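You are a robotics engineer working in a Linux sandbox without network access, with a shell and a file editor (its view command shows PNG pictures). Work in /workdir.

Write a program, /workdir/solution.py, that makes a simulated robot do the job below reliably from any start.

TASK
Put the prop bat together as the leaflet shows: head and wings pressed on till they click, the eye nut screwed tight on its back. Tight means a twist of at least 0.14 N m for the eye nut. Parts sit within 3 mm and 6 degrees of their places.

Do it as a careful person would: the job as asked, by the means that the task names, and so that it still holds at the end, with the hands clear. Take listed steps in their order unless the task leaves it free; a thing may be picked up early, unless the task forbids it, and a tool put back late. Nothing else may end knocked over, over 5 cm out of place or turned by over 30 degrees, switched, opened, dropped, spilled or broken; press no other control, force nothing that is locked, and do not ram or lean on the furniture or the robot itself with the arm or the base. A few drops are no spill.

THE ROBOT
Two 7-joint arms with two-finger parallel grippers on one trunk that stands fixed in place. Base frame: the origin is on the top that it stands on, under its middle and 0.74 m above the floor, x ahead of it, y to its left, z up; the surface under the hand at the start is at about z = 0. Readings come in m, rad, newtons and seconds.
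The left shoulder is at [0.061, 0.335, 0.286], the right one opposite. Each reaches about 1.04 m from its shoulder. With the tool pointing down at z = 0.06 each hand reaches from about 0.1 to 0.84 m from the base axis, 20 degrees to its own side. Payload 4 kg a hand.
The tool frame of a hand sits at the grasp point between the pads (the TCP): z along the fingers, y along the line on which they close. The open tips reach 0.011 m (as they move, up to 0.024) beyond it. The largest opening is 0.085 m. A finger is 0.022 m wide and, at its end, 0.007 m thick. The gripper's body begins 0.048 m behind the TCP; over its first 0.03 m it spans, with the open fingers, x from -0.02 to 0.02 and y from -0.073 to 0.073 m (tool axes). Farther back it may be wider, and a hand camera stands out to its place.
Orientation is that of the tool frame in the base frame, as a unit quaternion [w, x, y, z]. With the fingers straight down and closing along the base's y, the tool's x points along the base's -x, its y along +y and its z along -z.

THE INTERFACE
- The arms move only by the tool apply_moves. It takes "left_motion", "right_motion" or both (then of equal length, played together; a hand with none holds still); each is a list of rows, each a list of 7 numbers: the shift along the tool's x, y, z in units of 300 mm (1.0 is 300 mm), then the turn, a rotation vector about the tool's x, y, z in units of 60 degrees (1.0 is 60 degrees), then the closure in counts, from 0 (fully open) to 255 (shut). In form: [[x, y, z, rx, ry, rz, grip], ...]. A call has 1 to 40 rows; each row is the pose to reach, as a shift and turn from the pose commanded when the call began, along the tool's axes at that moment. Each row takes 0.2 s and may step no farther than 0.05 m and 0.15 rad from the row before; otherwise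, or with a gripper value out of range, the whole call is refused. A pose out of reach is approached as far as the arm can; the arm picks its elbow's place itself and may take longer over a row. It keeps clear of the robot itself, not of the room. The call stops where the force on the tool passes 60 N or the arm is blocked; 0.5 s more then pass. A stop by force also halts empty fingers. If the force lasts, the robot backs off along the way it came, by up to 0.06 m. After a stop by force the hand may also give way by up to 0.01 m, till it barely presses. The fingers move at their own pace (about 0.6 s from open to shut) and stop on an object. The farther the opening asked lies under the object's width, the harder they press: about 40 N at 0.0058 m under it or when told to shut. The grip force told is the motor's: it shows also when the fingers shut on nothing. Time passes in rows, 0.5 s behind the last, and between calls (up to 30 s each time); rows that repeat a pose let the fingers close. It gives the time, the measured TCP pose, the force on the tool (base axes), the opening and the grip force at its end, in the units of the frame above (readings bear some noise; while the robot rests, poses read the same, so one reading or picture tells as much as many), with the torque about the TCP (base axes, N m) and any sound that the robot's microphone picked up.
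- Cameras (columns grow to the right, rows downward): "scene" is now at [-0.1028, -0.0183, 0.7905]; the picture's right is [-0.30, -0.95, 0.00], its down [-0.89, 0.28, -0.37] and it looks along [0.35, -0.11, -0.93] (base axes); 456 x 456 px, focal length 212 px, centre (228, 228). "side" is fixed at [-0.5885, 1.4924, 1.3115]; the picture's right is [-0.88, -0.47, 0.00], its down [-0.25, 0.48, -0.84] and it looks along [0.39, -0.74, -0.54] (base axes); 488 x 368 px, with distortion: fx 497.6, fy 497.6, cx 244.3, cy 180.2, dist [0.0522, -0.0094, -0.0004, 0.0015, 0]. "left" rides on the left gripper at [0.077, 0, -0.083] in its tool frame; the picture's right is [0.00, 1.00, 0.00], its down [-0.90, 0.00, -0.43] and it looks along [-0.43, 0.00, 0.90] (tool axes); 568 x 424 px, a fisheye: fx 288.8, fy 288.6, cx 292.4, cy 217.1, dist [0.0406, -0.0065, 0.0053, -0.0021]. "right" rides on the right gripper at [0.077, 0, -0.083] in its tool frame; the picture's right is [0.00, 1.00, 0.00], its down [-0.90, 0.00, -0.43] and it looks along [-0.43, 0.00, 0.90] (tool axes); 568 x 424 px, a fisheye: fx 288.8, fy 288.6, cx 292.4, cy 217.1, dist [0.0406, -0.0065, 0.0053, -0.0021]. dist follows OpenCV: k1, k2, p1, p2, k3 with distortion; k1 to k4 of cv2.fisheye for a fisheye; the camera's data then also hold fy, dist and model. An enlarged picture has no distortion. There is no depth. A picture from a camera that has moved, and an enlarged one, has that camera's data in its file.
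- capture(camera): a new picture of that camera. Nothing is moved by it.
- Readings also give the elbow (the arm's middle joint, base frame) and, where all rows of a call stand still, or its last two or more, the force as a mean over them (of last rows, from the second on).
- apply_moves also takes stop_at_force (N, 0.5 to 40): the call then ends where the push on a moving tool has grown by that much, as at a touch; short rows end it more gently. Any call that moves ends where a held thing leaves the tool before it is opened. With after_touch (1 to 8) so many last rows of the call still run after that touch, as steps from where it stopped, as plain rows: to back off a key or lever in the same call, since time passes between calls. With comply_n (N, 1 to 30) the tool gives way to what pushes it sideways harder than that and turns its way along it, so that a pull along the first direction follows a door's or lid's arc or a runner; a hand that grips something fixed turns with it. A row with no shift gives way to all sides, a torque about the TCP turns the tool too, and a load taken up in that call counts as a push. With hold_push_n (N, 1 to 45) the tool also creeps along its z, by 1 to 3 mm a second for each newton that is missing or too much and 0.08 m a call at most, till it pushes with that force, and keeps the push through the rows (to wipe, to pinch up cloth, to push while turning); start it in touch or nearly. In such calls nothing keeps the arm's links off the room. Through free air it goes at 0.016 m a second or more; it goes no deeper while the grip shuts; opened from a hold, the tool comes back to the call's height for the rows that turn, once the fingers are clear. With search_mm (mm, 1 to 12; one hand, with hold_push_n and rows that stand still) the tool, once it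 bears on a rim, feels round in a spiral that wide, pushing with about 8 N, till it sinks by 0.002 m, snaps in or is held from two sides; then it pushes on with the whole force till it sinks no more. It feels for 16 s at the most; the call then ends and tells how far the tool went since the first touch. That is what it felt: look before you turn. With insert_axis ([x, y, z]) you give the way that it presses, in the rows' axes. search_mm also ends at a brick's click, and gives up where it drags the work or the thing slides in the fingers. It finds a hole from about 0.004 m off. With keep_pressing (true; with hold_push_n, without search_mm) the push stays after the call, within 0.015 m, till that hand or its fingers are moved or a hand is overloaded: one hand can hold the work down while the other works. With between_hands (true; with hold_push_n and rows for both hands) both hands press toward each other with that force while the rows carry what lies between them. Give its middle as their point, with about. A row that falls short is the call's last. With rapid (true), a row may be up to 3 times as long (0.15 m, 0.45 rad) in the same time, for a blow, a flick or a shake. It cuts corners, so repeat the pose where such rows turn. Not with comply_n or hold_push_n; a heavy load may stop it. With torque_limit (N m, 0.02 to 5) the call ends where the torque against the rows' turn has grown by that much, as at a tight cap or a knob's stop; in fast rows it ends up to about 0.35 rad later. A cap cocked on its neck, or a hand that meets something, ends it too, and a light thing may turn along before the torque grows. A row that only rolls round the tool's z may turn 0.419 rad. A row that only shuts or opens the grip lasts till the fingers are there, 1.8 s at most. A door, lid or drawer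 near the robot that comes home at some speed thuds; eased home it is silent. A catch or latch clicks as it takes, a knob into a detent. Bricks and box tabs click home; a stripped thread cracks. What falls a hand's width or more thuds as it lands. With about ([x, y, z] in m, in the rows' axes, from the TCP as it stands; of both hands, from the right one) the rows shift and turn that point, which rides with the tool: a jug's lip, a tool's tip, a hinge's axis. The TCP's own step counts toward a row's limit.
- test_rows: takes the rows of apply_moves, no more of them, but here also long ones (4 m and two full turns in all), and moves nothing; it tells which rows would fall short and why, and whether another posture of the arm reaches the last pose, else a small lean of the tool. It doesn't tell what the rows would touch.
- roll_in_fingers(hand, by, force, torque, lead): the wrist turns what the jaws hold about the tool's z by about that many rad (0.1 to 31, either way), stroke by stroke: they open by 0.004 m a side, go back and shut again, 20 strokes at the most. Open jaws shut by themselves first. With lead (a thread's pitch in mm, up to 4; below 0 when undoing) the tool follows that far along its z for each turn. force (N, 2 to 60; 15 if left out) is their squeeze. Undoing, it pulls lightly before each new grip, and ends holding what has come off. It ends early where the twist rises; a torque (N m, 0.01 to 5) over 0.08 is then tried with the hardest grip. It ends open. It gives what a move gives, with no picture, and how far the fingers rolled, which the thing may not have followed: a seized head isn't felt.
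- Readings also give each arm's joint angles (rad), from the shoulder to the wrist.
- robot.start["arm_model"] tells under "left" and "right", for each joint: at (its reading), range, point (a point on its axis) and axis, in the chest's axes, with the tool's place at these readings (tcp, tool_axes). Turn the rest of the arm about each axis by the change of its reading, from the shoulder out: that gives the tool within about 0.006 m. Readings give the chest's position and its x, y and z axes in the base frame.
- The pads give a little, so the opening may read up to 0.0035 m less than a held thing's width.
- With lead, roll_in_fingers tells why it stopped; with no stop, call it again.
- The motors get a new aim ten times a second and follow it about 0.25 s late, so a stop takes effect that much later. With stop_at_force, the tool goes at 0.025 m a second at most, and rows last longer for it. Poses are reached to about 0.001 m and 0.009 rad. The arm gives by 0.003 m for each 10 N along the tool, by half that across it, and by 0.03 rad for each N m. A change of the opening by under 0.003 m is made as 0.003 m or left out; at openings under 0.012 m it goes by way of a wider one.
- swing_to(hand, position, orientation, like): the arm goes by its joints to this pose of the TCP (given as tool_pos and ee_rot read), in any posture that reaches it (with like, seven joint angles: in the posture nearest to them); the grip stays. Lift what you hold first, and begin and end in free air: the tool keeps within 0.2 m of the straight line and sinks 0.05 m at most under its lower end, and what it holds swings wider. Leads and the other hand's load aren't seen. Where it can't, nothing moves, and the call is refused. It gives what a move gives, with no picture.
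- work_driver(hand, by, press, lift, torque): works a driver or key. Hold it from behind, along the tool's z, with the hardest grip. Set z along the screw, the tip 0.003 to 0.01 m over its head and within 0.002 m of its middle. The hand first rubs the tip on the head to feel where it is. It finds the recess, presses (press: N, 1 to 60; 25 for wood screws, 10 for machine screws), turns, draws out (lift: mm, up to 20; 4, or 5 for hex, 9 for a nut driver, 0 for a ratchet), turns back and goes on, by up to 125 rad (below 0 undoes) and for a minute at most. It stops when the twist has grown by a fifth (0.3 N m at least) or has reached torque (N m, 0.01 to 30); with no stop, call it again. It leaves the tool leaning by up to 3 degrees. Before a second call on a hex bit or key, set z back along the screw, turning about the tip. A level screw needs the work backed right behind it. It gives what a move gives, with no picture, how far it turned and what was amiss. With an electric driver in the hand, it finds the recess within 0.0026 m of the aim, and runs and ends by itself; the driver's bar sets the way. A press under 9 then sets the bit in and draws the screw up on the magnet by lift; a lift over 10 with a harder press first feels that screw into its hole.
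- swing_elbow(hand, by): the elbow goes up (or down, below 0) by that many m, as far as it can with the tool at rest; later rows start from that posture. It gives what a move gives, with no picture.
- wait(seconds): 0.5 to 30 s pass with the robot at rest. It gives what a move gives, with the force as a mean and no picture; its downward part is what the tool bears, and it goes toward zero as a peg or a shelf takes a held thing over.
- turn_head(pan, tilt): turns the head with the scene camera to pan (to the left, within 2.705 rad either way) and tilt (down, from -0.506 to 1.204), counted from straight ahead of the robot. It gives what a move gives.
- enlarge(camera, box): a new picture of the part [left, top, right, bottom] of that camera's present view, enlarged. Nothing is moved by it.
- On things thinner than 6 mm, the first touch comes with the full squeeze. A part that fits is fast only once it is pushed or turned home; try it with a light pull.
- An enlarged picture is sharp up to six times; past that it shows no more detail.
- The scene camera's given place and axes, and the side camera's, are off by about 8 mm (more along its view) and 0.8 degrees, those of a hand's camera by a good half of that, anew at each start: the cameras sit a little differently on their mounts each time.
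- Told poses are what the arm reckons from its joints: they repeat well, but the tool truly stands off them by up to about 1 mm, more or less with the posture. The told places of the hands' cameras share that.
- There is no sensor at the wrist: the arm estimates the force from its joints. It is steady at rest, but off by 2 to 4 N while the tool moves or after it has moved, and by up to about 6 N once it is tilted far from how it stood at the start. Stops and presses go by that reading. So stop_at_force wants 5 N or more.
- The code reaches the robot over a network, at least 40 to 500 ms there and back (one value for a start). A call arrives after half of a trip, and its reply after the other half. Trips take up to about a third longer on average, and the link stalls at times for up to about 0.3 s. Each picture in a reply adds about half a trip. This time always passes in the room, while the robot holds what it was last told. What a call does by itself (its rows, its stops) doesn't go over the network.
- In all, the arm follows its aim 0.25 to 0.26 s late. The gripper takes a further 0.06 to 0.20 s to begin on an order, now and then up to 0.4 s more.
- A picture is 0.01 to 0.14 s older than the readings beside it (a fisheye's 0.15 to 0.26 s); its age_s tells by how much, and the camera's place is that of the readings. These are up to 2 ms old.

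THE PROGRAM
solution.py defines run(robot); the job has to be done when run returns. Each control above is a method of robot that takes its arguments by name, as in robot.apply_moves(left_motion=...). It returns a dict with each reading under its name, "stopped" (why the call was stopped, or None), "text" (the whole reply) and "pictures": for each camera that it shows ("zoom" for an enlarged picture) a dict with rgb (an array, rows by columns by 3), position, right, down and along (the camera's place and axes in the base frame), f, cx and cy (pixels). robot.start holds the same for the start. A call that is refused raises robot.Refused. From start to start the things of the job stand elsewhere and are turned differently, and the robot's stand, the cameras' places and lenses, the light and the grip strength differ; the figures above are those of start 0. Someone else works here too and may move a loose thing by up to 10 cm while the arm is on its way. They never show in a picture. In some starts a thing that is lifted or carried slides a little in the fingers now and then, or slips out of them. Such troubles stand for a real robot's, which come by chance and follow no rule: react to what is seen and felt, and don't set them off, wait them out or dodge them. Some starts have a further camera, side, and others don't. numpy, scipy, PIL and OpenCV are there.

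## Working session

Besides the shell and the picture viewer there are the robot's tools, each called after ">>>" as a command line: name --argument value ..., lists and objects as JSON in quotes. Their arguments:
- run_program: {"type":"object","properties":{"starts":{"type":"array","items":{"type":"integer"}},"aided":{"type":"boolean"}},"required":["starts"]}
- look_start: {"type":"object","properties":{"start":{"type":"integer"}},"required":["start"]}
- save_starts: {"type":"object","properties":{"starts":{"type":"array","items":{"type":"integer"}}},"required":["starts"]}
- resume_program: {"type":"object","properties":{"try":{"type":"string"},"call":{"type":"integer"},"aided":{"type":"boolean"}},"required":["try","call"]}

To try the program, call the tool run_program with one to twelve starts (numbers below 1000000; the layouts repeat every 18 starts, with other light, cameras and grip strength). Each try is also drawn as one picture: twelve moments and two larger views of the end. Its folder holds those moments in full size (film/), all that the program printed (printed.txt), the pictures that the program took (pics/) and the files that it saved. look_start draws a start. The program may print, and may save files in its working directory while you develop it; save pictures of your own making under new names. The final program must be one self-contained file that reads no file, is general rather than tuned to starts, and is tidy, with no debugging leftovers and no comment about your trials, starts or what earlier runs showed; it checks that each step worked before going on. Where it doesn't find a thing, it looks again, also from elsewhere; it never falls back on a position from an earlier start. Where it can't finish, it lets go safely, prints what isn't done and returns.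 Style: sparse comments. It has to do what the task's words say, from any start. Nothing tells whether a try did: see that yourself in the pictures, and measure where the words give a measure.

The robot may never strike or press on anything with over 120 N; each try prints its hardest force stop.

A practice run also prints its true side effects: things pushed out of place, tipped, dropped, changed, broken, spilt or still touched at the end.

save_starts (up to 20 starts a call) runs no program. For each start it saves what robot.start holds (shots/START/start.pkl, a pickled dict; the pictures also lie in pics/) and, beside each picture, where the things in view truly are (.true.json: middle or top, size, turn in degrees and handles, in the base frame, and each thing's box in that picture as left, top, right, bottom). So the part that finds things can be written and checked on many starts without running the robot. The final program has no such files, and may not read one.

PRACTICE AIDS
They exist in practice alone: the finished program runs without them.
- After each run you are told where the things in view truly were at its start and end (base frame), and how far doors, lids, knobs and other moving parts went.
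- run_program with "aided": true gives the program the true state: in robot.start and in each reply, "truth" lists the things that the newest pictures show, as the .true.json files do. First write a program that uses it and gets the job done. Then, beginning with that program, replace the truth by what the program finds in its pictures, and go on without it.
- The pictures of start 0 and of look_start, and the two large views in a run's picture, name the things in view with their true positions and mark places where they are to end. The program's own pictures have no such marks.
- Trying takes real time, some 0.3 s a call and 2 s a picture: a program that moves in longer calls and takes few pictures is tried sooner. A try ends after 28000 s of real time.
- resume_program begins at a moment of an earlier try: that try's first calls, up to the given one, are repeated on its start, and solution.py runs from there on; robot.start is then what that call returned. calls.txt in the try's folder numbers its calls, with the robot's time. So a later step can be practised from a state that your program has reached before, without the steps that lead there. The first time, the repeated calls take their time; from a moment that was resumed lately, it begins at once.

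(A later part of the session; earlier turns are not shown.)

```bash
cd /workdir && cat src/g_plan.py
```

```text
# ---------------------------------------------------------------- planning

HOVER = 0.06
STROKE = np.linspace(0, np.pi, 7)
Move = namedtuple('Move', 'part arm grasp place seat')


def tool_cost(arms, T, opening, obstacles):
    """What it costs each arm to work at these tool poses; the arms are the last axis."""
    strain = np.stack([arm.strain(T) + 0.3 * arm.strain(raised(T, HOVER)) for arm in arms], -1)
    possible = np.isfinite(strain).any(-1)
    strain[possible] += obstacles.hand_cost(T[possible], opening)[:, None]
    return strain


def hold_costs(arms, part, poses, obstacles, laying=False):
    """Costs of taking the part from the table or `laying` it there, by pose, arm and grasp."""
    costs = np.full((len(poses), 2, len(part.grasps)), np.inf)
    for k, grasp in enumerate(part.grasps):
        T = poses @ grasp.pose
        clear = (carry(T, pad_points(grasp.width, grasp.opening))[..., 2].min(-1) > -1 * MM) & (abs(T[:, 2, 1]) < 0.45)
        clear &= T[:, 2, 2] < -0.4
        costs[clear, :, k] = tool_cost(arms, T[clear], grasp.opening, obstacles) + 0.3 * (1 + T[clear, 2, 2:3])
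        if laying and grasp.swivel is not None and part.pose[2, 2] < 0:
            upright = poses[:, 2, 2] > 0.999
            costs[upright, :, k] = tool_cost(arms, poses[upright, None] @ grasp.swivel[::8], grasp.opening, obstacles).max(1)
        costs[..., k] += grasp.cost
    return costs + 0.15 * part.mishaps ** 2


def seats(part, body_pose):
    """The poses in which the part may go onto the body; only the nut has a choice."""
    yaws = np.zeros(1) if part.push else np.arange(0, 180, 15) * DEG
    return (body_pose @ part.seat)[..., None, :, :] @ link(2, yaws)


def mount_costs(arms, part, body_poses, obstacles):
    """Costs of fitting the part, by pose of the body, seat, arm and grasp."""
    goals = seats(part, body_poses)
    costs = np.full(goals.shape[:-2] + (2, len(part.grasps)), np.inf)
    for k, grasp in enumerate(part.grasps):
        if grasp.mounts:
            T = goals @ grasp.pose
            if part.push:
                costs[..., k] = tool_cost(arms, T, grasp.opening, obstacles) + grasp.cost
            else:
                sweep = tool_cost(arms, T[..., None, :, :] @ link(2, STROKE), 0.04, obstacles).max(-2)
                rolls = np.stack([arm.joints(T)[..., 6] for arm in arms], -1)
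                costs[..., k] = np.where(rolls > 0, sweep, np.inf)
    return costs + 0.15 * part.mishaps ** 2


def spots(floor, near, reach, step, turn):
    """Upright poses over the free table."""
    every = int(round(step / CELL))
    places = GRID[::every, ::every][floor[::every, ::every]]
    places = places[(norm(places - near[:2], axis=1) < reach) & (places[:, 0] > 0.1)]
    poses = link(2, np.tile(np.arange(0, 360, turn) * DEG, (len(places), 1)))
    poses[..., :2, 3] = places[:, None]
    return poses.reshape(-1, 4, 4)


def cheapest_transfer(poses, holding, finish):
    """poses[0] is where the part lies and the others are where it may be set down; `finish` is the cost of ending
    at each. Gives the cost, arm, grasp and pose of the first of up to three transfers."""
    value = finish[1:]
    for _ in range(2):
        onward = (holding[1:] + value[:, None, None]).min(0, initial=np.inf)
        value = np.minimum(finish[1:], (holding[1:] + onward).min((1, 2)) + 1.5)
    total = holding[0] + holding[1:] + (value + 1.5 * norm(poses[1:, :2, 3] - poses[0, :2, 3], axis=1))[:, None, None] + 1.5
    if not np.isfinite(total).any():
        return np.inf, None, None, None
    place, arm, grasp = np.unravel_index(total.argmin(), total.shape)
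    return total.min(), arm, grasp, poses[1 + place]


class Planner:
    def __init__(self, arms, parts):
        self.arms, self.parts, self.body = arms, parts, parts[0]
        self.map(np.zeros(CELLS), np.zeros(CELLS, bool))

    def map(self, heights, bare):
        self.heights = with_robot(heights, [arm.shoulder for arm in self.arms])
        self.floor = ndimage.binary_erosion(bare & (self.heights == 0), np.ones((13, 13)))

    def trim(self, part):
        """The map errs on the safe side: takes a cell off the things round the part."""
        near = norm(GRID - part.pose[:2, 3], axis=-1) < 0.12
        self.heights = np.where(near, ndimage.grey_erosion(self.heights, 3), self.heights)

    def obstacles(self, leave_out=(), finished=False):
        """The things on the table; with `finished`, the bat takes the room that it will take in the end."""
        heights = self.heights
        for part in self.parts:
            if self.where(part) is not None and part not in leave_out:
                heights = with_hulls(heights, part.shape.hulls, self.where(part))
            if finished and part.push:
                heights = with_hulls(heights, part.shape.hulls, self.body.pose @ part.seat)
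        return Obstacles(heights)

    def where(self, part):
        if part.mounted:
            return None if self.body.pose is None else self.body.pose @ part.seat
        return part.pose

    def bat(self):
        return [part for part in self.parts if part.mounted or part is self.body]

    def next_move(self, part, ahead=False):
        """Either the grasp and seat that fit the part, or a place to set it down on the way there, or None.
        Planning `ahead` leaves the part where it can be taken beside the finished bat."""
        fitting = mount_costs(self.arms, part, self.body.pose, self.obstacles([part, *self.bat()]))
        now, later = self.obstacles([part]), self.obstacles([part], True)
        here = part.laid(part.pose)
        here = here if abs(here[2, 3] - part.pose[2, 3]) < 3 * MM else part.pose
        present = hold_costs(self.arms, part, here[None], now)[0]
        if not np.isfinite(present).any():
            return None
        lying = [part.laid(flat(*-here[:2, 3], 0) @ here)] * bool(here[2, 2] < 0.95)
        for rests, near, reach in ((lying, self.body.pose, 0.6), (part.rests, here, 0.2)):
            poses = spots(self.floor, near[:3, 3], reach, 0.04, 30)
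            poses = np.concatenate([poses, *(poses @ rest for rest in rests)])
            poses = np.concatenate([here[None], poses[later.bare(poses, part.rim)]])
            holding = hold_costs(self.arms, part, poses, later, True)
            if not ahead:
                holding[0] = present
            direct = np.where(poses[:, 2, 2, None, None] > 0.95, holding + fitting.min(0), np.inf)
            finish = direct.min((1, 2)) + norm(poses[:, :2, 3] - self.body.pose[:2, 3], axis=1)
            holding[0] = present
            cost, arm, grasp, target = cheapest_transfer(poses, holding, finish)
            if cost < finish[0]:
                return Move(part, self.arms[arm], part.grasps[grasp], target, None)
            if np.isfinite(finish[0]):
                arm, grasp = np.unravel_index(direct[0].argmin(), direct[0].shape)
                return Move(part, self.arms[arm], part.grasps[grasp], None, fitting[:, arm, grasp].argmin())
        return None

    def drag_move(self, part):
        """The arm, tool pose and shift with which the shut fingers best pull a hemmed-in part into the open."""
        obstacles, (x, y, z) = self.obstacles([part]), part.shape.centre(part.pose)
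        headings = np.arange(0, 360, 30) * DEG
        tools = np.array([flat(x, y, yaw, z) @ FINGERS_DOWN @ link(1, lean * DEG, -tip_reach(0))
                          for yaw in headings for lean in (0, 20, -20, 40, -40)])
        ways = np.array([[pose(length * np.array([np.cos(a), np.sin(a), 0])) for length in (0, 0.02, 0.04)]
                         for a in headings])
        outcome = hold_costs(self.arms, part, ways[:, -1] @ part.pose, obstacles).min((1, 2)).clip(max=10)
        outcome += 30 * (obstacles.layers[1][0][cell_of(carry(ways @ part.pose, part.rim))] > 0).mean((1, 2))
        outcome += 20 * ~self.floor[cell_of(ways[:, -1, :3, 3] + [x, y, 0])]
        total = tool_cost(self.arms, ways[:, :, None] @ tools, 0, obstacles).max(1) + outcome[:, None, None]
        way, tool, arm = np.unravel_index(total.argmin(), total.shape)
        return (self.arms[arm], tools[tool], ways[way, -1, :3, 3]) if np.isfinite(total.min()) else None

    def body_move(self, blocked=None):
        """The shortest move of the bat that leaves room for all that goes on it and round a part that it blocks
        or may hide. None if it is best left where it is."""
        body, fixed = self.body, Obstacles(self.heights)
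        wanted = [part for part in self.parts[1:] if not part.mounted]
        rim = np.vstack([carry(part.seat, part.rim) for part in self.bat()])
        dragged = (0, 7, 14, 21, 28) if wanted else (0,)  # tightening the nut turns the bat along

        def costs(poses):
            total = np.zeros(len(poses))
            for part in self.parts[1:4]:
                swept = [fixed.cost(poses @ link(2, -yaw * DEG) @ part.seat, part.rim) for yaw in dragged]
                total += swept[0] + np.max(swept, 0)
            for part in wanted:
                possible = np.isfinite(total)
                total[possible] += mount_costs(self.arms, part, poses[possible], fixed).min((1, 2, 3), initial=np.inf)
            if blocked:
                place = body.pose[:3, 3] if blocked.pose is None else blocked.shape.centre(blocked.pose)
                room = norm((carry(poses, rim) - place)[..., :2], axis=-1).min(-1)
                total += 200 * (blocked.shape.radius + 0.065 - room).clip(0)
            return total

        here = costs(body.pose[None])[0]
        if here < (1.5 if len(self.bat()) == 1 else 4):
            return None
        others = self.obstacles(self.bat())
        poses = spots(self.floor, body.pose[:3, 3], 0.2, 0.02, 20)
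        poses = np.concatenate([body.pose[None], poses[others.cost(poses, rim, 0) < 1]])
        finish = costs(poses) + 10 * norm(poses[:, :2, 3] - body.pose[:2, 3], axis=1) + 0.3 * abs(
            turn_of(inv(body.pose) @ poses)[:, 2])
        for part in wanted:
            if part.pose is not None:
                finish += 15 * (0.16 - norm(poses[:, :2, 3] - part.pose[:2, 3], axis=1)).clip(0)
        holding, winged = hold_costs(self.arms, body, poses, others), [part for part in self.parts[2:4] if part.mounted]
        holding[0] = hold_costs(self.arms, body, poses[:1], self.obstacles([body, *winged]))[0]
        cost, arm, grasp, target = cheapest_transfer(poses, holding, finish)
        return Move(body, self.arms[arm], body.grasps[grasp], target, None) if cost < here + 1 + 20 * bool(blocked) else None
```

```bash
cd /workdir && cat src/h_job.py
```

```text
# ---------------------------------------------------------------- the job

WIDE = (8, 8, 6, 4, 4, 2.5, 1.5, 1, 0.6, 0.6)
PEG = 9 * MM
THREAD, PITCH, TURN = 5.5 * MM, 1 * MM, 2 * np.pi
PRESS, PLAY, SLID = 3 * MM, 12 * DEG, 20 * DEG
STATIONS = [(1, -0.2), (1, 0.05), (1, -0.45), (1, -0.7), (0, -0.2), (0, 0.05), (0, 0.3), (0, 0.55)]


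class Job:
    def __init__(self, robot):
        self.arms = [Arm(robot, side) for side in ('left', 'right')]
        self.parts = make_parts()
        self.body, self.nut = self.parts[0], self.parts[-1]
        self.planner = Planner(self.arms, self.parts)
        self.tight, self.turned, self.near = False, 0.0, -0.2

    def bring(self, arm, goal):
        """Brings the empty hand to a pose, with the other arm out of the way."""
        obstacles = self.planner.obstacles()
        self.arms[arm is self.arms[0]].park(obstacles)
        arm.swing(goal if goal[2, 3] > arm.HIGH - MM else arm.above(goal), obstacles)
        if arm.count:
            arm.grip(arm.OPEN)
        if goal[2, 3] < arm.HIGH - MM:
            arm.travel(goal, obstacles)

    # Finding

    def apart_from(self, picture, *parts):
        for other in self.parts:
            if self.planner.where(other) is not None and other not in parts:
                picture = picture.without(other.shape, self.planner.where(other))
        return picture

    def group(self, part):
        return self.planner.bat() if part is self.body else [part]

    def sought(self, picture, part):
        """The picture with all other known things masked, and the shape to look for in it."""
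        return self.apart_from(picture, *self.group(part)), self.bat_shape() if part is self.body else part.shape

    def examine(self, arm, part, guess):
        """Looks closely at where a loose part should lie. Gives its pose there and how well the picture bears it out."""
        points = (self.bat_shape() if part is self.body else part.shape).points
        picture, shape = self.sought(arm.look(carry(guess, points), 0.02), part)

        def rated(found):
            merit = found.matched * (found.seen > 0.4) * spots_agree(picture, shape, found.pose)
            return Find(found.pose, merit if shape.dark else merit * stands_free(picture, shape, found.pose, arm.tint))

        def best_of(starts, doubt, *widths):
            return max((rated(fit([(picture, shape)], T, doubt, *widths)) for T in starts), key=lambda f: f.merit)

        resting, leaning = (10, 10, 0.5, part.wobble, part.wobble, 15), (10, 10, 3, 10, 10, 15)
        best = rated(best_fit(picture, shape, guess, resting, WIDE))
        if best.merit < part.likeness + 0.15:
            found = search(picture, shape, part.rests, shape.centre(guess), 0.025)
            starts = [f.pose for f in found if f.merit > 0.7 * max(f.merit for f in found)] or [guess]
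            best = max(best, best_of(starts, resting), key=lambda f: f.merit)
            if best.merit < part.likeness + 0.1 and part is not self.body:
                other = best_of([guess, *starts], leaning, WIDE)
                best = other if other.merit > max(best.merit, part.likeness) + 0.12 else best
        return best

    def overview(self, arm):
        view = arm.capture()
        if arm.tint is None:
            arm.tint = np.median(warmth(view)[20:220, 200:400])
        view.ground = bare_table(view, arm.tint)
        return view

    def pick_out(self, arm, view, part, places, effort):
        """Searches the view round these places and examines the likeliest finds on the open table."""
        picture, shape = self.sought(view, part)
        rests = part.rests if effort else part.rests[:part.usual]
        found = [max(search(picture, shape, rests, place, 0.12), key=lambda f: f.merit) for place in places]
        found = [f for f in found if f.merit > (0.6, 0.6, 0.45)[effort]
                 and not self.planner.heights[cell_of(shape.centre(f.pose))]]
        for guess in sorted(found, key=lambda f: part.dismissals(f.pose) - f.merit)[:2]:
            if part.unsure():
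                place, merit = self.examine(arm, part, guess.pose)
                if part.dismissals(place):
                    merit = min(merit, part.likeness + 0.001 * merit)
                if merit > (part.likeness if part.pose is None else part.merit):
                    part.pose, part.merit = place, merit

    def bat_shape(self):
        hulls = [h / MM for h in self.body.shape.hulls]
        added = [carry(p.seat, h) / MM for p in self.parts if p.mounted and p.push for h in p.shape.hulls]
        return Shape(hulls[:self.body.shape.shown] + added, pale=hulls[self.body.shape.shown:])

    def scan(self, station, effort=0):
        """Takes a picture from above the table and looks in it for the parts whose place is in doubt."""
        arm, y = self.arms[station[0]], station[1]
        side = np.sign(arm.shoulder[1])
        try:
            self.bring(arm, flat((0.36, 0.36, 0.27)[effort], y, side * np.pi / 2, arm.HIGH) @ FINGERS_DOWN)
        except Setback as setback:
            print(setback)
            return None
        if not arm.calibrated:
            arm.calibrate()
        view = self.overview(arm)
        tiles = [np.array([a, y - side * b, 0]) for a in (0.13, 0.36, 0.55)[:2 + effort] for b in (-0.06, 0.15)]
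        for part in self.parts:
            if part.unsure() and not part.mounted:
                self.pick_out(arm, view, part, tiles, effort)
        return view

    def find_missing(self, parts):
        """Looks from one station after another, then from a second row of them. True if all are found."""
        for effort in (1, 2):
            if all(part.pose is not None for part in parts):
                break
            for other in self.parts[:1] if effort == 1 else self.parts:
                other.merit = min(other.merit, other.likeness)  # it may have been moved, too
            for station in sorted(STATIONS, key=lambda s: abs(s[1] + 0.1 * s[0] - 0.05 - self.near)):
                self.scan(station, effort)
                if all(part.pose is not None and not part.dismissals(part.pose) for part in parts):
                    break
        return all(part.pose is not None for part in parts)

    def lose(self, part):
        self.near = part.pose[1, 3]
        part.dismiss()

    def survey(self):
        for arm in self.arms:
            arm.rise(self.planner.obstacles())
        views = [view for view in map(self.scan, STATIONS) if view]
        self.find_missing(self.parts)
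        for view in views:
            for part in self.parts:
                if part.pose is not None:
                    view.ground |= view.without(part.shape, part.pose, 10 * MM).hidden & ~view.hidden
        self.planner.map(*carve(views))

    # Handling

    def approach(self, arm, part, goal):
        """Brings the hand to where it sees the part, close to the goal, and finds the part anew."""
        hover = raised(goal, HOVER)
        upright = flat(*part.shape.centre(part.pose)[:2], yaw_of(hover @ link(2, np.pi / 2)) + np.pi / 2) @ FINGERS_DOWN
        choice = [hover] + [raised(upright, z) @ pose((-x, 0, 0)) for z in (0.1, 0.15, 0.22) for x in (0.03, -0.02)]
        self.bring(arm, self.viewpoint(arm, choice, self.planner.obstacles(), part.shape, part.pose))
        seen = self.examine(arm, part, part.pose)
        if seen.merit < part.likeness:
            self.lose(part)
            raise Setback(f'the {part.name} is not where it was')
        part.pose, part.merit = seen

    def take(self, part, arm, grasp):
        """Picks the part up, unless it turns out to lie otherwise than planned for."""
        planned = part.pose
        self.approach(arm, part, planned @ grasp.pose)
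        goal = part.pose @ grasp.pose
        shift, turn = apart(planned @ grasp.pose, goal)
        if shift > 12 * MM or turn > 15 * DEG:
            return False
        lowest = carry(goal, pad_points(grasp.width))[:, 2].min()
        arm.grip(grasp.opening)
        arm.travel(backed_off(goal, 0.04), self.planner.obstacles([part]))
        arm.move(backed_off(goal, 0.005), 0.01, stop_at_force=15)
        arm.settle(backed_off(goal, 0.005))
        if lowest < 1.5 * MM:
            arm.move(raised(goal, 0.5 * MM - lowest))
            stretch = (tip_reach(arm.gap) - tip_reach(grasp.width)) * goal[2, 2]
            goal = raised(arm.touch_down(7 * MM), stretch + 0.3 * MM)
        arm.move(goal)
        self.close_on(arm, part, grasp)
        held = inv(arm.pose) @ part.pose
        part.held = pose((0, -(held @ grasp.pose)[1, 3], 0)) @ held
        return True

    def close_on(self, arm, part, grasp):
        arm.grip(0)
        if abs(arm.gap - grasp.width) > 3.5 * MM + 0.05 * grasp.width:
            self.let_go(arm, grasp)
            raise Setback(f'the {part.name} was not gripped well')

    def drag(self, part, arm, tool, shift):
        """Pulls the part a little way along the table under the shut fingers."""
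        planned = part.shape.centre(part.pose)
        self.approach(arm, part, tool)
        height = carry(part.pose, part.shape.points)[:, 2].max() + 5 * MM
        arm.grip(0)
        arm.travel(pose(np.r_[part.shape.centre(part.pose)[:2], height] - planned) @ tool, self.planner.obstacles([part]))
        arm.touch_down(height)
        for step in (-2 * MM * UP, shift, 0.04 * UP):
            arm.nudge(step)
        part.pose = pose(shift / 2) @ part.pose

    def let_go(self, arm, grasp):
        arm.grip(grasp.opening)
        arm.move(backed_off(arm.pose, 0.05))

    def look_in_hand(self, arm, part):
        """Finds where the part sits in the fingers now."""
        tool = arm.pose
        picture = self.apart_from(arm.look(carry(tool @ part.held, part.rim)), *self.group(part))
        pivot = tool @ pose((0, 0, tip_reach(arm.gap) - 5 * MM))
        best = fit([(picture, part.shape)], tool @ part.held, part.play, pivot=pivot)
        for turn in (0, 15, -15, 30, -30, 50, -50, 70, -70):
            if best.matched < 0.75:
                guess = pivot @ pose(turn=(0, turn * DEG, 0)) @ inv(pivot) @ tool @ part.held
                other = fit([(picture, part.shape)], guess, (5, 0.3, 5, 2, 10, 2), WIDE, pivot)
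                best = other if other.matched > best.matched + 0.1 else best
        if best.matched > 0.6:
            part.held = inv(tool) @ best.pose

    def carry_to(self, arm, part, goal):
        if carry(arm.pose @ part.held, part.rim)[:, 2].min() < 0.015:
            arm.move(raised(arm.pose, 0.01 if part is self.body else 0.025))
        group = self.group(part)
        rim = np.vstack([carry(other.seat, other.rim) for other in group]) if part is self.body else part.rim
        arm.travel(goal, self.planner.obstacles(group), carry(part.held, rim))

    def turn_over(self, arm, part, grasp, target):
        path = list(target @ grasp.swivel)
        self.carry_to(arm, part, raised(path[0], 0.02))
        arm.move(path[0])
        part.pose, part.held = target, inv(path[-1]) @ target
        arm.follow(path[1:])
        self.let_go(arm, grasp)

    def set_down(self, arm, part, grasp, target):
        self.carry_to(arm, part, raised(target @ inv(part.held), 0.012 if part is self.body else 0.03))
        before = part.held
        self.look_in_hand(arm, part)
        if apart(before, part.held)[1] > SLID:
            target = part.laid(target @ inv(before) @ part.held)
        goal = target @ inv(part.held)
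        goal = raised(goal, max(0, MM - carry(goal, pad_points(grasp.width))[:, 2].min()))
        try:
            arm.move(raised(goal, 0.006), stop_at_force=12)
            arm.settle(raised(goal, 0.006))
            arm.move(raised(goal, -0.5 * MM), 0.003)
        except Setback as setback:
            print(setback)
        part.pose = target
        self.let_go(arm, grasp)

    def viewpoint(self, arm, choice, obstacles, shape, place, load=None):
        """The tool pose from which the shape shows best, and with it the part that the hand holds."""
        def merit(T):
            gap = arm.gap if load else arm.OPEN
            picture = Picture(arm.lens, T @ arm.camera).without(fingers(gap), T)
            cost = 2 * apart(T, choice[0])[0] + 0.5 * arm.strain(T) + obstacles.hand_cost(T, gap)
            if not load:
                return 4 * in_view(picture, shape, place) - cost
            carried = load.shape, T @ load.held
            seen = min(in_view(self.apart_from(picture, self.body, load).without(*carried), shape, place), 0.6)
            return 2 * (seen + in_view(picture.without(shape, place), *carried)) - cost - obstacles.cost(
                carried[1], load.rim, 10 * MM)

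        return max(choice, key=merit)

    def fit_bat(self, picture, guess):
        """Finds the whole bat near the guess, then goes by the body alone: the parts on it have some play."""
        doubt = (10, 10, 0.3, 0.2, 0.2, 10)
        whole = best_fit(picture, self.bat_shape(), guess, doubt, WIDE)
        for part in self.parts[1:]:
            if part.mounted:
                picture = picture.without(part.shape, whole.pose @ part.seat)
        body = fit([(picture, self.body.shape)], raised(whole.pose, -whole.pose[2, 3]), doubt, WIDE[5:])
        if whole.matched < 0.45 or max(whole.matched, body.matched) < 0.7:
            self.body.doubted = True
            raise Setback('the bat is not where it was')
        self.body.pose = body.pose if body.matched > 0.7 and body.seen > 0.15 else whole.pose

    def line_up(self, arm, part, grasp, seat):
        """Holds the part just over its peg or stud. Gives the tool pose at which it will be home."""
        def home():
            return seats(part, self.body.pose)[seat] @ inv(part.held)

        choice = [raised(home() @ pose((x, y, 0)), 0.06) for x in (0, -0.06, 0.06) for y in (0, -0.06, 0.06)]
        self.carry_to(arm, part, self.viewpoint(
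            arm, choice, self.planner.obstacles([part]), self.body.shape, self.body.pose, part))
        self.look_in_hand(arm, part)
        if apart(part.held, inv(grasp.pose))[1] > SLID:
            raise Setback(f'the {part.name} has turned in the fingers')
        picture = arm.look(carry(self.body.pose, self.bat_shape().points)).without(part.shape, arm.pose @ part.held)
        self.fit_bat(self.apart_from(picture, part, *self.planner.bat()), self.body.pose)
        arm.move(raised(home(), 0.05))
        arm.move(raised(home(), PEG + 4 * MM), stop_at_force=15)
        arm.settle(raised(home(), PEG + 4 * MM))
        return home()

    def slip_on(self, arm, home):
        """Dabs round the peg till the socket slides halfway onto it. Gives the position commanded then, or None."""
        def dab(offset):
            arm.settle(pose(offset) @ raised(home, PEG + 4 * MM))
            aim = np.r_[arm.pose[:2, 3], home[2, 3] + PEG / 2]
            arm.nudge(aim - arm.pose[:3, 3])
            return aim

        lattice = sorted(box(range(-2, 3), range(-2, 3), [0]), key=lambda p: norm(p * [1.1, 1, 0]))[:21]
        offsets, left = 1.4 * MM * np.array(lattice) @ self.body.pose[:3, :3].T, []
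        for offset in offsets:
            aim = dab(offset)
            left.append(arm.pose[2, 3] - aim[2])
            if left[-1] < 2.6 * MM:
                return aim
            arm.nudge((left[-1] + 4 * MM) * UP)
        return dab(offsets[np.argmin(left)]) if min(left) < np.median(left) - MM else None

    def press_on(self, arm, part, grasp):
        arm.clicked, wedged = False, False
        for _ in range(4):
            if wedged:
                arm.settle(raised(self.body.pose @ part.seat @ grasp.pose, 3 * MM))
                self.close_on(arm, part, grasp)
                aim = arm.pose[:3, 3]
            else:
                home = self.line_up(arm, part, grasp, 0)
                idle, aim = arm.reading('force')[2], self.slip_on(arm, home)
            if aim is not None:
                arm.press(aim, part.push, 0.022)
            if arm.clicked:
                part.mounted = True
                return self.let_go(arm, grasp)
            arm.nudge(0.025 * UP)
            wedged = arm.reading('force')[2] < idle - 5  # the bat's weight hangs on the part
            if wedged:
                arm.nudge(-0.025 * UP)
                arm.grip(grasp.opening)
        raise Setback(f'the {part.name} did not click')

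    def twist(self, arm, held, angle):
        """Turns the hand clockwise about the nut. Gives the angle by which the whole bat turned along."""
        axis, stud = flat(*(arm.pose @ held)[:2, 3], 0), self.body.pose @ self.nut.seat
        angles = np.linspace(0, angle, int(angle / 0.12) + 2)
        arm.follow([axis @ flat(0, 0, -a, -PITCH * a / TURN) @ inv(axis) @ arm.pose for a in [*angles[1:], angle]])
        picture, bat = self.sought(arm.capture(), self.body)
        for along in np.arange(0, angle + DEG, 5 * DEG):
            found = fit([(picture, bat)], stud @ flat(0, 0, -along) @ inv(self.nut.seat), (3, 3, 0.5, 0.2, 0.2, 10),
                        WIDE, stud)
            if found.matched > 0.6:
                along, self.body.pose = wrap(yaw_of(stud) - yaw_of(found.pose)), found.pose
                self.turned += angle - along
                return along
        self.body.doubted = True
        raise Setback('the bat is not where it was')

    def on_stud(self, heading):
        """The nut's pose after the turns made so far."""
        x, y, z = (self.body.pose @ self.nut.seat)[:3, 3]
        return flat(x, y, heading, z + max(THREAD - PITCH * self.turned / TURN, 0))

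    def screw_on(self, arm, grasp, seat):
        home = self.line_up(arm, self.nut, grasp, seat)
        held = self.nut.held
        arm.move(raised(home, THREAD + 2 * MM))
        arm.touch_down(6 * MM)
        self.nut.mounted, self.turned = True, 0.0
        arm.nudge(-PRESS * UP)
        self.twist(arm, held, TURN / 4)
        arm.nudge(PRESS * UP)
        if not arm.held_fast():
            self.nut.mounted = False
            arm.move(raised(arm.pose, 0.03))
            raise Setback('the thread of the eye nut did not catch')
        self.tighten(arm, grasp, yaw_of(home @ held), TURN / 4)

    def tighten(self, arm, grasp, heading, left=TURN / 2):
        """Half a turn at a time from this heading. Slack fingers, which do not drag the bat about, spin the nut down;
        the last turn is made gripping and pressing."""
        held = inv(grasp.pose)
        for _ in range(18):
            if self.turned < (THREAD / PITCH - 0.3) * TURN:
                arm.grip(grasp.width + 5 * MM)
                self.twist(arm, held, left + PLAY)
                self.turned -= PLAY
            elif self.draw_tight(arm, grasp):
                self.tight = True
                return self.let_go(arm, grasp)
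            arm.grip(0.04)
            back = [self.on_stud(heading - angle) @ grasp.pose for angle in np.linspace(TURN / 2, 0, 5)]
            arm.follow(paced([arm.pose, *back[1:]], 0.01, 0.14))
            arm.settle(back[-1])
            left = TURN / 2
        raise Setback('the eye nut did not come tight')

    def draw_tight(self, arm, grasp):
        """Pressed down, the bat stays put against about twice the twist asked for: the nut is tight once it turns along."""
        arm.grip(0)
        if abs(arm.gap - grasp.width) > 2.5 * MM:
            raise Setback('the eye nut does not sit on the stud')
        arm.nudge(-PRESS * UP)
        follows = [0.0]
        while len(follows) <= 18 and sum(follows[-2:]) < 13 * DEG:
            follows.append(self.twist(arm, inv(grasp.pose), 10 * DEG))
        arm.nudge(PRESS * UP)
        return sum(follows[-2:]) >= 13 * DEG

    def view_bat(self):
        """Brings the handier arm over the bat and finds it anew. Gives the picture, or None if it is gone."""
        obstacles, stud = self.planner.obstacles(), (self.body.pose @ self.nut.seat)[:3, 3]
        choice = [flat(*stud[:2], yaw_of(self.body.pose) + yaw, z) @ FINGERS_DOWN @ pose((-0.04, 0, 0))
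                  for z in (0.2, 0.26) for yaw in (np.pi, 0, np.pi / 2, -np.pi / 2)]
        arm = min(self.arms, key=lambda a: min(a.strain(T) for T in choice) + 0.5 * a.parked)
        self.bring(arm, self.viewpoint(arm, choice, obstacles, self.bat_shape(), self.body.pose))
        picture = self.sought(arm.look(carry(self.body.pose, self.bat_shape().points)), self.body)[0]
        self.fit_bat(picture, self.body.pose)
        return picture

    def nut_heading(self, picture):
        """How the nut stands on the stud, or None if it is not there."""
        found = max((fit([(picture, self.nut.shape)], self.on_stud(heading), (1, 1, 1.5, 0.2, 0.2, 10), WIDE[5:])
                     for heading in np.arange(0, 180, 12) * DEG), key=lambda f: f.matched)
        return yaw_of(found.pose) if found.matched > 0.55 else None

    def go_on_tightening(self):
        nut = self.nut
        heading = self.nut_heading(self.view_bat())
        if heading is None:
            nut.mounted, nut.pose = False, None
            raise Setback('the eye nut is not on the stud')
        costs = mount_costs(self.arms, nut, self.body.pose, self.planner.obstacles(self.planner.bat()))
        off = wrap(2 * (heading - np.array([yaw_of(T) for T in seats(nut, self.body.pose)]))) / 2
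        seat, k, g = np.unravel_index((np.minimum(costs, 50) + 100 * abs(off)[:, None, None] ** 2).argmin(), costs.shape)
        arm, grasp, heading = self.arms[k], nut.grasps[g], yaw_of(seats(nut, self.body.pose)[seat]) + off[seat]
        goal = self.on_stud(heading) @ grasp.pose
        self.bring(arm, raised(goal, HOVER))
        arm.grip(0.04)
        try:
            arm.move(goal, stop_at_force=15)
            self.tighten(arm, grasp, heading)
        except Setback:
            self.let_go(arm, grasp)
            raise

    def step(self, move):
        """Carries out a planned move. After a setback, its grasp is less favoured and the hand is emptied."""
        part, arm, grasp = move[:3]
        source = None
        try:
            if not self.take(part, arm, grasp):
                return
            source, part.remedies = arm.pose, 0
            if grasp.swivel is not None and move.place[2, 2] > 0:
                self.turn_over(arm, part, grasp, move.place)
            elif move.seat is None:
                self.set_down(arm, part, grasp, move.place)
            elif part.push:
                self.press_on(arm, part, grasp)
            else:
                self.screw_on(arm, grasp, move.seat)
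        except Exception:
            part.mishaps[self.arms.index(arm), [other is grasp for other in part.grasps]] += 1
            if source is not None:
                self.empty_hand(arm, part, grasp, source)
            raise

    def empty_hand(self, arm, part, grasp, source):
        """After a setback: what the hand still holds goes back to where it came from, or else straight down."""
        if not part.mounted and arm.holding():
            try:
                return self.set_down(arm, part, grasp, part.laid(source @ part.held))
            except Setback:
                if arm.holding():
                    height = carry(arm.pose @ part.held, part.rim)[:, 2].min()
                    arm.apply(arm.rows(paced([arm.pose, raised(arm.pose, -height)], 0.02, 0.1)), stop_at_force=8)
        if not part.mounted:
            part.pose, self.near = None, arm.pose[1, 3]
        self.let_go(arm, grasp)

    def done(self, part):
        return part.mounted and (self.tight or part is not self.nut)

    def free(self, part, ahead):
        """Tries one remedy after another for a part that is not to be found or reached. False once none is left."""
        part.remedies += 1
        move = self.planner.body_move(part) if part.remedies <= 3 else None
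        if move:
            self.step(move)
        elif ahead or part.pose is None:
            return False
        elif part.grasps[0].opening > part.grasps[0].width + 6 * MM:
            part.grasps = [grasp._replace(opening=grasp.width + 5 * MM) for grasp in part.grasps]
        elif not part.dismissals(part.pose):
            self.lose(part)
        elif part.remedies % 2 and (way := self.planner.drag_move(part)):
            self.drag(part, *way)
        else:
            self.planner.trim(part)
        return part.remedies < 9

    def advance(self, part, ahead):
        """Does the next thing that the part needs, first making room for the bat. False if nothing is left to do."""
        if self.tight:
            self.view_bat()
        if not (part.mounted or self.find_missing([part])):
            return self.free(part, ahead)
        move = self.planner.body_move()
        if move is None and part.mounted:
            if self.done(part):
                return False
            self.go_on_tightening()
            return True
        move = move or self.planner.next_move(part, ahead)
        if move is None:
            return self.free(part, ahead)
        if ahead and move.seat is not None:
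            return False
        self.step(move)
        return True

    def work_on(self, part, ahead=False):
        """Fits the part, or with `ahead` only lays it ready."""
        part.remedies = 0
        for _ in range(30):
            if self.body.doubted:
                self.body.doubted = False
                self.lose(self.body)
            try:
                if not self.find_missing([self.body]) or not self.advance(part, ahead):
                    return
            except Setback as setback:
                print(setback)

    def assemble(self):
        self.survey()
        for part in self.parts[1:]:
            self.work_on(part, ahead=True)
        for part in self.parts[1:]:
            self.work_on(part)
            if not self.done(part):
                return

    def clear_hands(self):
        for arm in self.arms:
            try:
                arm.park(self.planner.obstacles())
            except Setback as setback:
                print(setback)


def backed_off(T, distance):
    """The pose from which the fingers come to T: up, within the plane of the pads."""
    return pose(distance * unit(UP - T[2, 1] * T[:3, 1])) @ T


def run(robot):
    job = Job(robot)
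    try:
        job.assemble()
    except Exception as trouble:
        print('Stopped:', repr(trouble))
    job.clear_hands()
    undone = [part.name for part in job.parts[1:] if not job.done(part)]
    print('Not done: ' + ', '.join(undone) if undone else 'The bat is assembled.')
```

```bash
cd /workdir && cat dev/trace.py && cat dev/tr.sh dev/ed.py dev/seat.py dev/sm.py dev/build.sh && ls runs | tail -20
```

```text
# ---- development only: tracing
import pickle as _pk, time as _time, traceback as _tb, zlib as _zl
np.set_printoptions(precision=1, suppress=True, linewidth=220)
_F = open('trace.txt', 'w'); _G = open('moves.txt', 'w'); _S = dict(n=0, depth=0, truth={}, pic=0, fits=[], job=None)
_NM = {'body':'bat body','head':'bat head','left wing':'left bat wing','right wing':'right bat wing','eye nut':'eye nut'}
_MID = {'head':[5.3,0,24.7],'eye nut':[0,0,18.7],'body':[-1.6,0,42],'left wing':[-4.3,63.5,7.7],'right wing':[-4.3,-63.5,7.7]}
def _log(*a): print(f"{_S['n']:4d}", ' ' * _S['depth'], *a, file=_F, flush=True)
class _Rec:
    def __init__(s, r): s.__dict__['r'] = r
    def __getattr__(s, n):
        v = getattr(s.r, n)
        if n in ('start', 'Refused'): return v
        def f(**kw):
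            _S['n'] += 1
            try: o = v(**kw)
            except s.r.Refused as e: _log('REFUSED', n, str(e)[:200]); raise
            if n in ('capture', 'enlarge'):
                _S['pic'] += 1; _S['truth'] = {t['name']: t for t in o.get('truth') or []}
            elif n == 'test_rows':
                if 'every row' not in o['text']:
                    a = _S['job'].arms['right_motion' in kw]; r = np.array(list(kw.values())[0][-1])
                    _log('TEST', o['text'][:260].replace('\n', ' '), a.reading('joint angles'), a.joints(a.pose), a.joints(a.pose @ pose(r[:3] * 0.3, r[3:6] * 60 * DEG)))
            else:
                x = [l for l in o['text'].split('\n') if 'heard' in l or 'out of reach' in l]
                for sd in ('left', 'right'):
                    if sd + '_motion' in kw or kw.get('hand') == sd:
                        print(_S['n'], n[:5], sd[0], len(kw.get(sd + '_motion', [])), 'p', np.array(o[sd + '_tool_pos']) / MM, 'F', np.array(o[sd + '_force']), 'T', np.array(o[sd + '_torque']) * 10,
                              'gap', round(o[sd + '_finger_gap'] / MM, 1), 'q', np.array(o[sd + '_joint angles']), file=_G, flush=True)
                if o['stopped'] or x: _log('EVENT', n, str(o['stopped'])[:150], x, [round(o[k + '_finger_gap'] / MM, 1) for k in ('left', 'right')])
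            return o
        return f
def _err(name, T):
    t = _S['truth'].get(_NM[name])
    if not t or T is None: return ''
    c = carry(T, np.array([_MID[name]]) * MM)[0]
    return f"err {(c - t['centre']) / MM} yaw {wrap(yaw_of(T) - t['yaw'] * DEG) / DEG:.1f} tilt {np.arccos(np.clip(T[2,2],-1,1)) / DEG:.1f}/{t['tilt']}"
def _p(T): return 'None' if T is None else f'{T[:3,3] / MM} y{yaw_of(T) / DEG:.0f} t{np.arccos(np.clip(T[2,2],-1,1)) / DEG:.0f}'
def _wrap(cls, name, before=None, after=None):
    old = getattr(cls, name)
    def new(*a, **k):
        if before: _log(name, before(*a, **k))
        _S['depth'] += 1
        try: r = old(*a, **k)
        except Setback as e:
            _S['depth'] -= 1
            if not hasattr(e, 'told'): e.told = 1; _log('SETBACK in', name, e)
            raise
        _S['depth'] -= 1
        if after: _log(name, '->', after(r, *a, **k))
        return r
    setattr(cls, name, new)
_fit = fit
def fit(sights, T, doubt, *a, **k):
    r = _fit(sights, T, doubt, *a, **k); _S['last'] = r
    _S.setdefault('q', []).append(f'{r.matched:.2f}/{r.seen:.2f}')
    p, sh = sights[0]
    _S['fits'].append(dict(n=_S['n'], pic=_S['pic'], camera=p.camera, hidden=_zl.compress(np.packbits(p.hidden).tobytes()), guess=T, doubt=doubt, args=a, kw=k, result=tuple(r),
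                           lens={x: y for x, y in p.data.items() if x != 'rgb'}, uv=outline(p, sh, r.pose)[1].astype(np.float16), points=len(sh.points), truth=_S['truth']))
    _S.setdefault('rgb', {}).setdefault(_S['pic'], cv2.imencode('.png', p.data['rgb'])[1]) if len(sights) == 1 else None
    return r
def _q():
    q = _S.pop('q', []); return f"pic {_S['pic']} q " + ' '.join(q)
def _st(arm): return f"z {arm.pose[2,3] / MM:.1f} F {arm.reading('force')} gap {arm.gap / MM:.1f} g {float(arm.reading('gripper_force')):.0f}"
_wrap(Job, "scan", lambda s, st, *a: (st, a))
_wrap(Arm, 'calibrate', None, lambda r, s: f'{s.calibrated} {_q()}')
_wrap(Job, 'examine', None, lambda r, s, arm, part, guess, *a: f'{part.name} {r.merit:.2f} {_p(r.pose)} {_q()} {_err(part.name, r.pose)}')
_wrap(Job, 'step', lambda s, m: f"{m.part.name} {m.arm.side} g{[g is m.grasp for g in m.part.grasps].index(True)} " + (f'seat {m.seat}' if m.seat is not None else '> ' + _p(m.place)))
_wrap(Arm, 'held_fast', None, lambda r, s: r)
_wrap(Job, 'nut_heading', None, lambda r, s, p: f'{r} {_q()}')
_wrap(Job, 'take', None, lambda r, s, part, arm, g: 'None' if not r else f"{_st(arm)} off {(part.held @ g.pose)[:3,3] / MM} {turn_of(part.held @ g.pose) / DEG} q3 {arm.reading('joint angles')[2]:.1f}")
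_lih = Job.look_in_hand
def _ih(s, arm, part):
    held = part.held; _S.pop('q', 0); _lih(s, arm, part); r = part.held
    c = pose((0, 0, tip_reach(arm.gap) - 5 * MM)); D = inv(c) @ r @ inv(held) @ c
    _log('in_hand ->', f'{_q()} moved {D[:3,3] / MM} {turn_of(D) / DEG} {_err(part.name, arm.pose @ r)} gap {arm.gap / MM:.1f}')
Job.look_in_hand = _ih
_wrap(Job, 'line_up', None, lambda r, s, arm, part, g, seat: f"{_q()} body {_err('body', s.body.pose)} off {(arm.pose[:3,3] - r[:3,3]) / MM} home z {r[2,3] / MM:.1f} {_st(arm)}")
_wrap(Job, 'slip_on', None, lambda r, s, arm, home: f'off {(arm.pose[:3,3] - home[:3,3]) / MM}')
_wrap(Arm, 'nudge', None, lambda r, s, shift, *a, **k: f'{np.asarray(shift) / MM} {_st(s)}')
_wrap(Job, 'twist', None, lambda r, s, arm, held, a: f"{a / DEG:.0f} along {r / DEG:.1f} sum {s.turned / TURN:.2f} {_q()} {_st(arm)} Tz {arm.reading('torque')[2]:.2f} " + ' '.join(f"{n[:3]} {t['yaw']} {np.array(t['centre']) / MM}" for n, t in _S['truth'].items() if n in ('eye nut', 'bat body')))
for _n in ('travel', 'follow', 'swing', 'rise'): _wrap(Arm, _n)
def _timed(name):
    old = getattr(Planner, name)
    def new(s, *a):
        t = _time.process_time(); r = old(s, *a); t = _time.process_time() - t
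        if t > 6 or (r is None and name == 'next_move'): _log('NOPLAN' if r is None else 'SLOW', name, [getattr(x, 'name', x) for x in a], f'{t:.0f}s')
        return r
    setattr(Planner, name, new)
_timed('next_move'); _timed('body_move')
_wrap(Arm, 'touch_down', None, lambda r, s, *a, **k: f'pads at {carry(r, pad_points(s.gap))[:, 2].min() / MM:.1f}')
_wrap(Job, 'press_on'); _wrap(Job, 'screw_on')
_wrap(Job, 'lose', lambda s, p: p.name); _wrap(Job, 'free', lambda s, p, a: (p.name, p.remedies)); _wrap(Job, 'drag', lambda s, p, a, t, sh: f'{p.name} {a.side} {_p(t)} {sh / MM}')
def _vb(r, s):
    T = s.body.pose; own = with_robot(np.zeros(CELLS), [a.shoulder for a in s.arms]); q = _q()
    P = np.vstack([carry(T @ p.seat, p.shape.points) for p in s.parts[1:4]])
    gap = min((norm(P[:, :2] - a.shoulder[:2], axis=1).min() - 0.047) for a in s.arms)
    return f"{_p(T)} {q} base gap {gap / MM:.0f} mast {(norm(P[:, :2], axis=1).min() - 0.049) / MM:.0f} {_err('body', T)}" + (f' nut {s.nut_heading(r)}' if s.tight else '')
_wrap(Job, 'view_bat', None, _vb)
_asm = Job.assemble
def _as(s):
    try: _asm(s)
    except Exception: _log('Error', _tb.format_exc()); raise
Job.assemble = _as
def _snap(s):
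    return dict(arms=[{k: (dict(v, rgb=np.zeros_like(v['rgb'])) if k == 'lens' else {a: b for a, b in v.items() if a.startswith(('left', 'right'))} if k == 'state' else v) for k, v in a.__dict__.items() if k != 'robot'} for a in s.arms],
                parts=[dict(pose=p.pose, merit=p.merit, mounted=p.mounted, mishaps=p.mishaps.copy()) for p in s.parts], heights=s.planner.heights, floor=s.planner.floor)
_step = Job.step
def _stp(s, *a):
    _S.setdefault('snaps', {})[_S['n']] = _zl.compress(_pk.dumps(_snap(s))); _pk.dump(_S['snaps'], open('snaps.pkl', 'wb')); return _step(s, *a)
Job.step = _stp
_RESUME = None
def _restore(s, r):
    import base64
    d = _pk.loads(_zl.decompress(base64.b64decode(_RESUME)))
    s.arms = [Arm.__new__(Arm) for _ in range(2)]
    for a, v in zip(s.arms, d['arms']): a.__dict__.update(v); a.robot = r
    s.parts = make_parts(); s.body, s.nut = s.parts[0], s.parts[-1]; s.tight = False; s.turned = 0.0; s.near = -0.2; s.searches = 0
    for p, v in zip(s.parts, d['parts']): p.__dict__.update(v)
    s.planner = Planner(s.arms, s.parts); s.planner.heights, s.planner.floor = d['heights'], d['floor']; s.survey = lambda: None
_init = Job.__init__
def _i(s, r): (_restore if _RESUME else _init)(s, r); _S['job'] = s
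Job.__init__ = _i
_run = run
def run(robot):
    t0 = _time.process_time()
    try: _run(_Rec(robot))
    except Exception: _log(_tb.format_exc()); print(_tb.format_exc()[-400:])
    j = _S['job']; _log('END', [(p.name, p.mounted) for p in j.parts[1:]], j.tight, f"cpu {_time.process_time() - t0:.0f} pics {_S['pic']}")
    _pk.dump(dict(fits=_S['fits'], rgb=_S.get('rgb'), heights=j.planner.heights.astype(np.float16), floor=j.planner.floor), open('fits.pkl', 'wb'))
#!/bin/bash
# tr.sh run start from to [exclude]
awk -v a=$3 -v b=$4 '$1>=a && $1<=b' /workdir/runs/$(printf %03d $1)_start$2/trace.txt | grep -vE "${5:-twist|nudge|touch_down|calib}" | sed -E 's/  */ /g; s/ q( [0-9.]+\/[0-9.]+){4,}/ q.../; s/; the commanded.*//' | cut -c1-${W:-190}
def sub(f,a,b,n=1):
    f=f if '/' in f else __import__('glob').glob(f'/workdir/src/{f}_*.py')[0]
    s=open(f).read(); assert s.count(a)>=1,(f,a); open(f,'w').write(s.replace(a,b) if n==0 else s.replace(a,b,n))
def between(f,a,b,new):
    f=f if '/' in f else __import__('glob').glob(f'/workdir/src/{f}_*.py')[0]
    s=open(f).read(); i=s.index(a); j=s.index(b,i+1) if b else len(s); open(f,'w').write(s[:i]+new+s[j:])
from fv import *
import sys
for run in sys.argv[1:]:
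  for d in sorted(glob.glob(f'/workdir/runs/{int(run):03d}_start*'),key=lambda d:int(d.split('start')[1])):
    D=pickle.load(open(d+'/fits.pkl','rb')); out=[]
    for n,seat in (('bat head',(49,0,52)),('left bat wing',(8,31,58)),('right bat wing',(8,-31,58))):
        L=[f['truth'] for f in D['fits'] if n in f['truth'] and 'bat body' in f['truth'] and f['truth'][n]['centre'][2]>0.06][-25:]
        if not L or 'True), (\'eye' not in open(d+'/trace.txt').read()[-300:]: continue
        E=np.array([[*(carry(inv(truepose(t['bat body'])),np.array([t[n]['centre']]))[0]/MM-np.add(seat,MID[n])),wrap((t[n]['yaw']-t['bat body']['yaw'])*DEG)/DEG,t[n]['tilt']] for t in L])
        out.append(n[:5]+str(np.round(np.median(E,0),1)))
    print(d.split('/')[-1],*out)
# summary of a run: sm.py run [pattern]
import sys,glob,re
pat=re.compile(sys.argv[2] if len(sys.argv)>2 else 'SETBACK|NOPLAN|REFUSED|END|Error|EVENT.*(force|block|reach|thud|crack|left the)')
for d in sorted(glob.glob(f'/workdir/runs/{int(sys.argv[1]):03d}_start*'),key=lambda d:int(d.split('start')[1])):
    print('##',d.split('/')[-1])
    try: L=open(d+'/trace.txt').read().split('\n')
    except Exception as e: print(e); continue
    last=None;k=0
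    for l in L:
        if pat.search(l):
            key=re.sub(r'^\s*\d+\s+','',l)
            if key==last: continue
            last=key;k+=1
            if k<=int(sys.argv[3] if len(sys.argv)>3 else 8) or 'END' in l: print(re.sub(r' +',' ',l)[:230].replace("[('head', True), ('left wing', True), ('right wing', True), ('eye nut', True)]",'ALL'))
#!/bin/bash
cd /workdir
if [ "$1" = final ]; then cat src/*.py > solution.py; else cat src/*.py dev/trace.py > solution.py; fi
python -m py_compile solution.py && wc -l solution.py
035_start1
036_start9
037_start36
037_start37
037_start38
037_start39
037_start40
037_start41
037_start42
037_start43
037_start44
038_start45
038_start46
038_start47
038_start48
038_start49
038_start50
038_start51
038_start52
038_start53
```

```bash
cd /workdir && d=$(ls -d runs/*_start51 | tail -1); echo $d; dev/tr.sh 038 51 240 330 | cut -c1-220
```

```text
runs/038_start51dev/tr.sh: line 3: printf: 038: invalid octal number
awk: fatal: cannot open file `/workdir/runs/003_start51/trace.txt' for reading: No such file or directory
```

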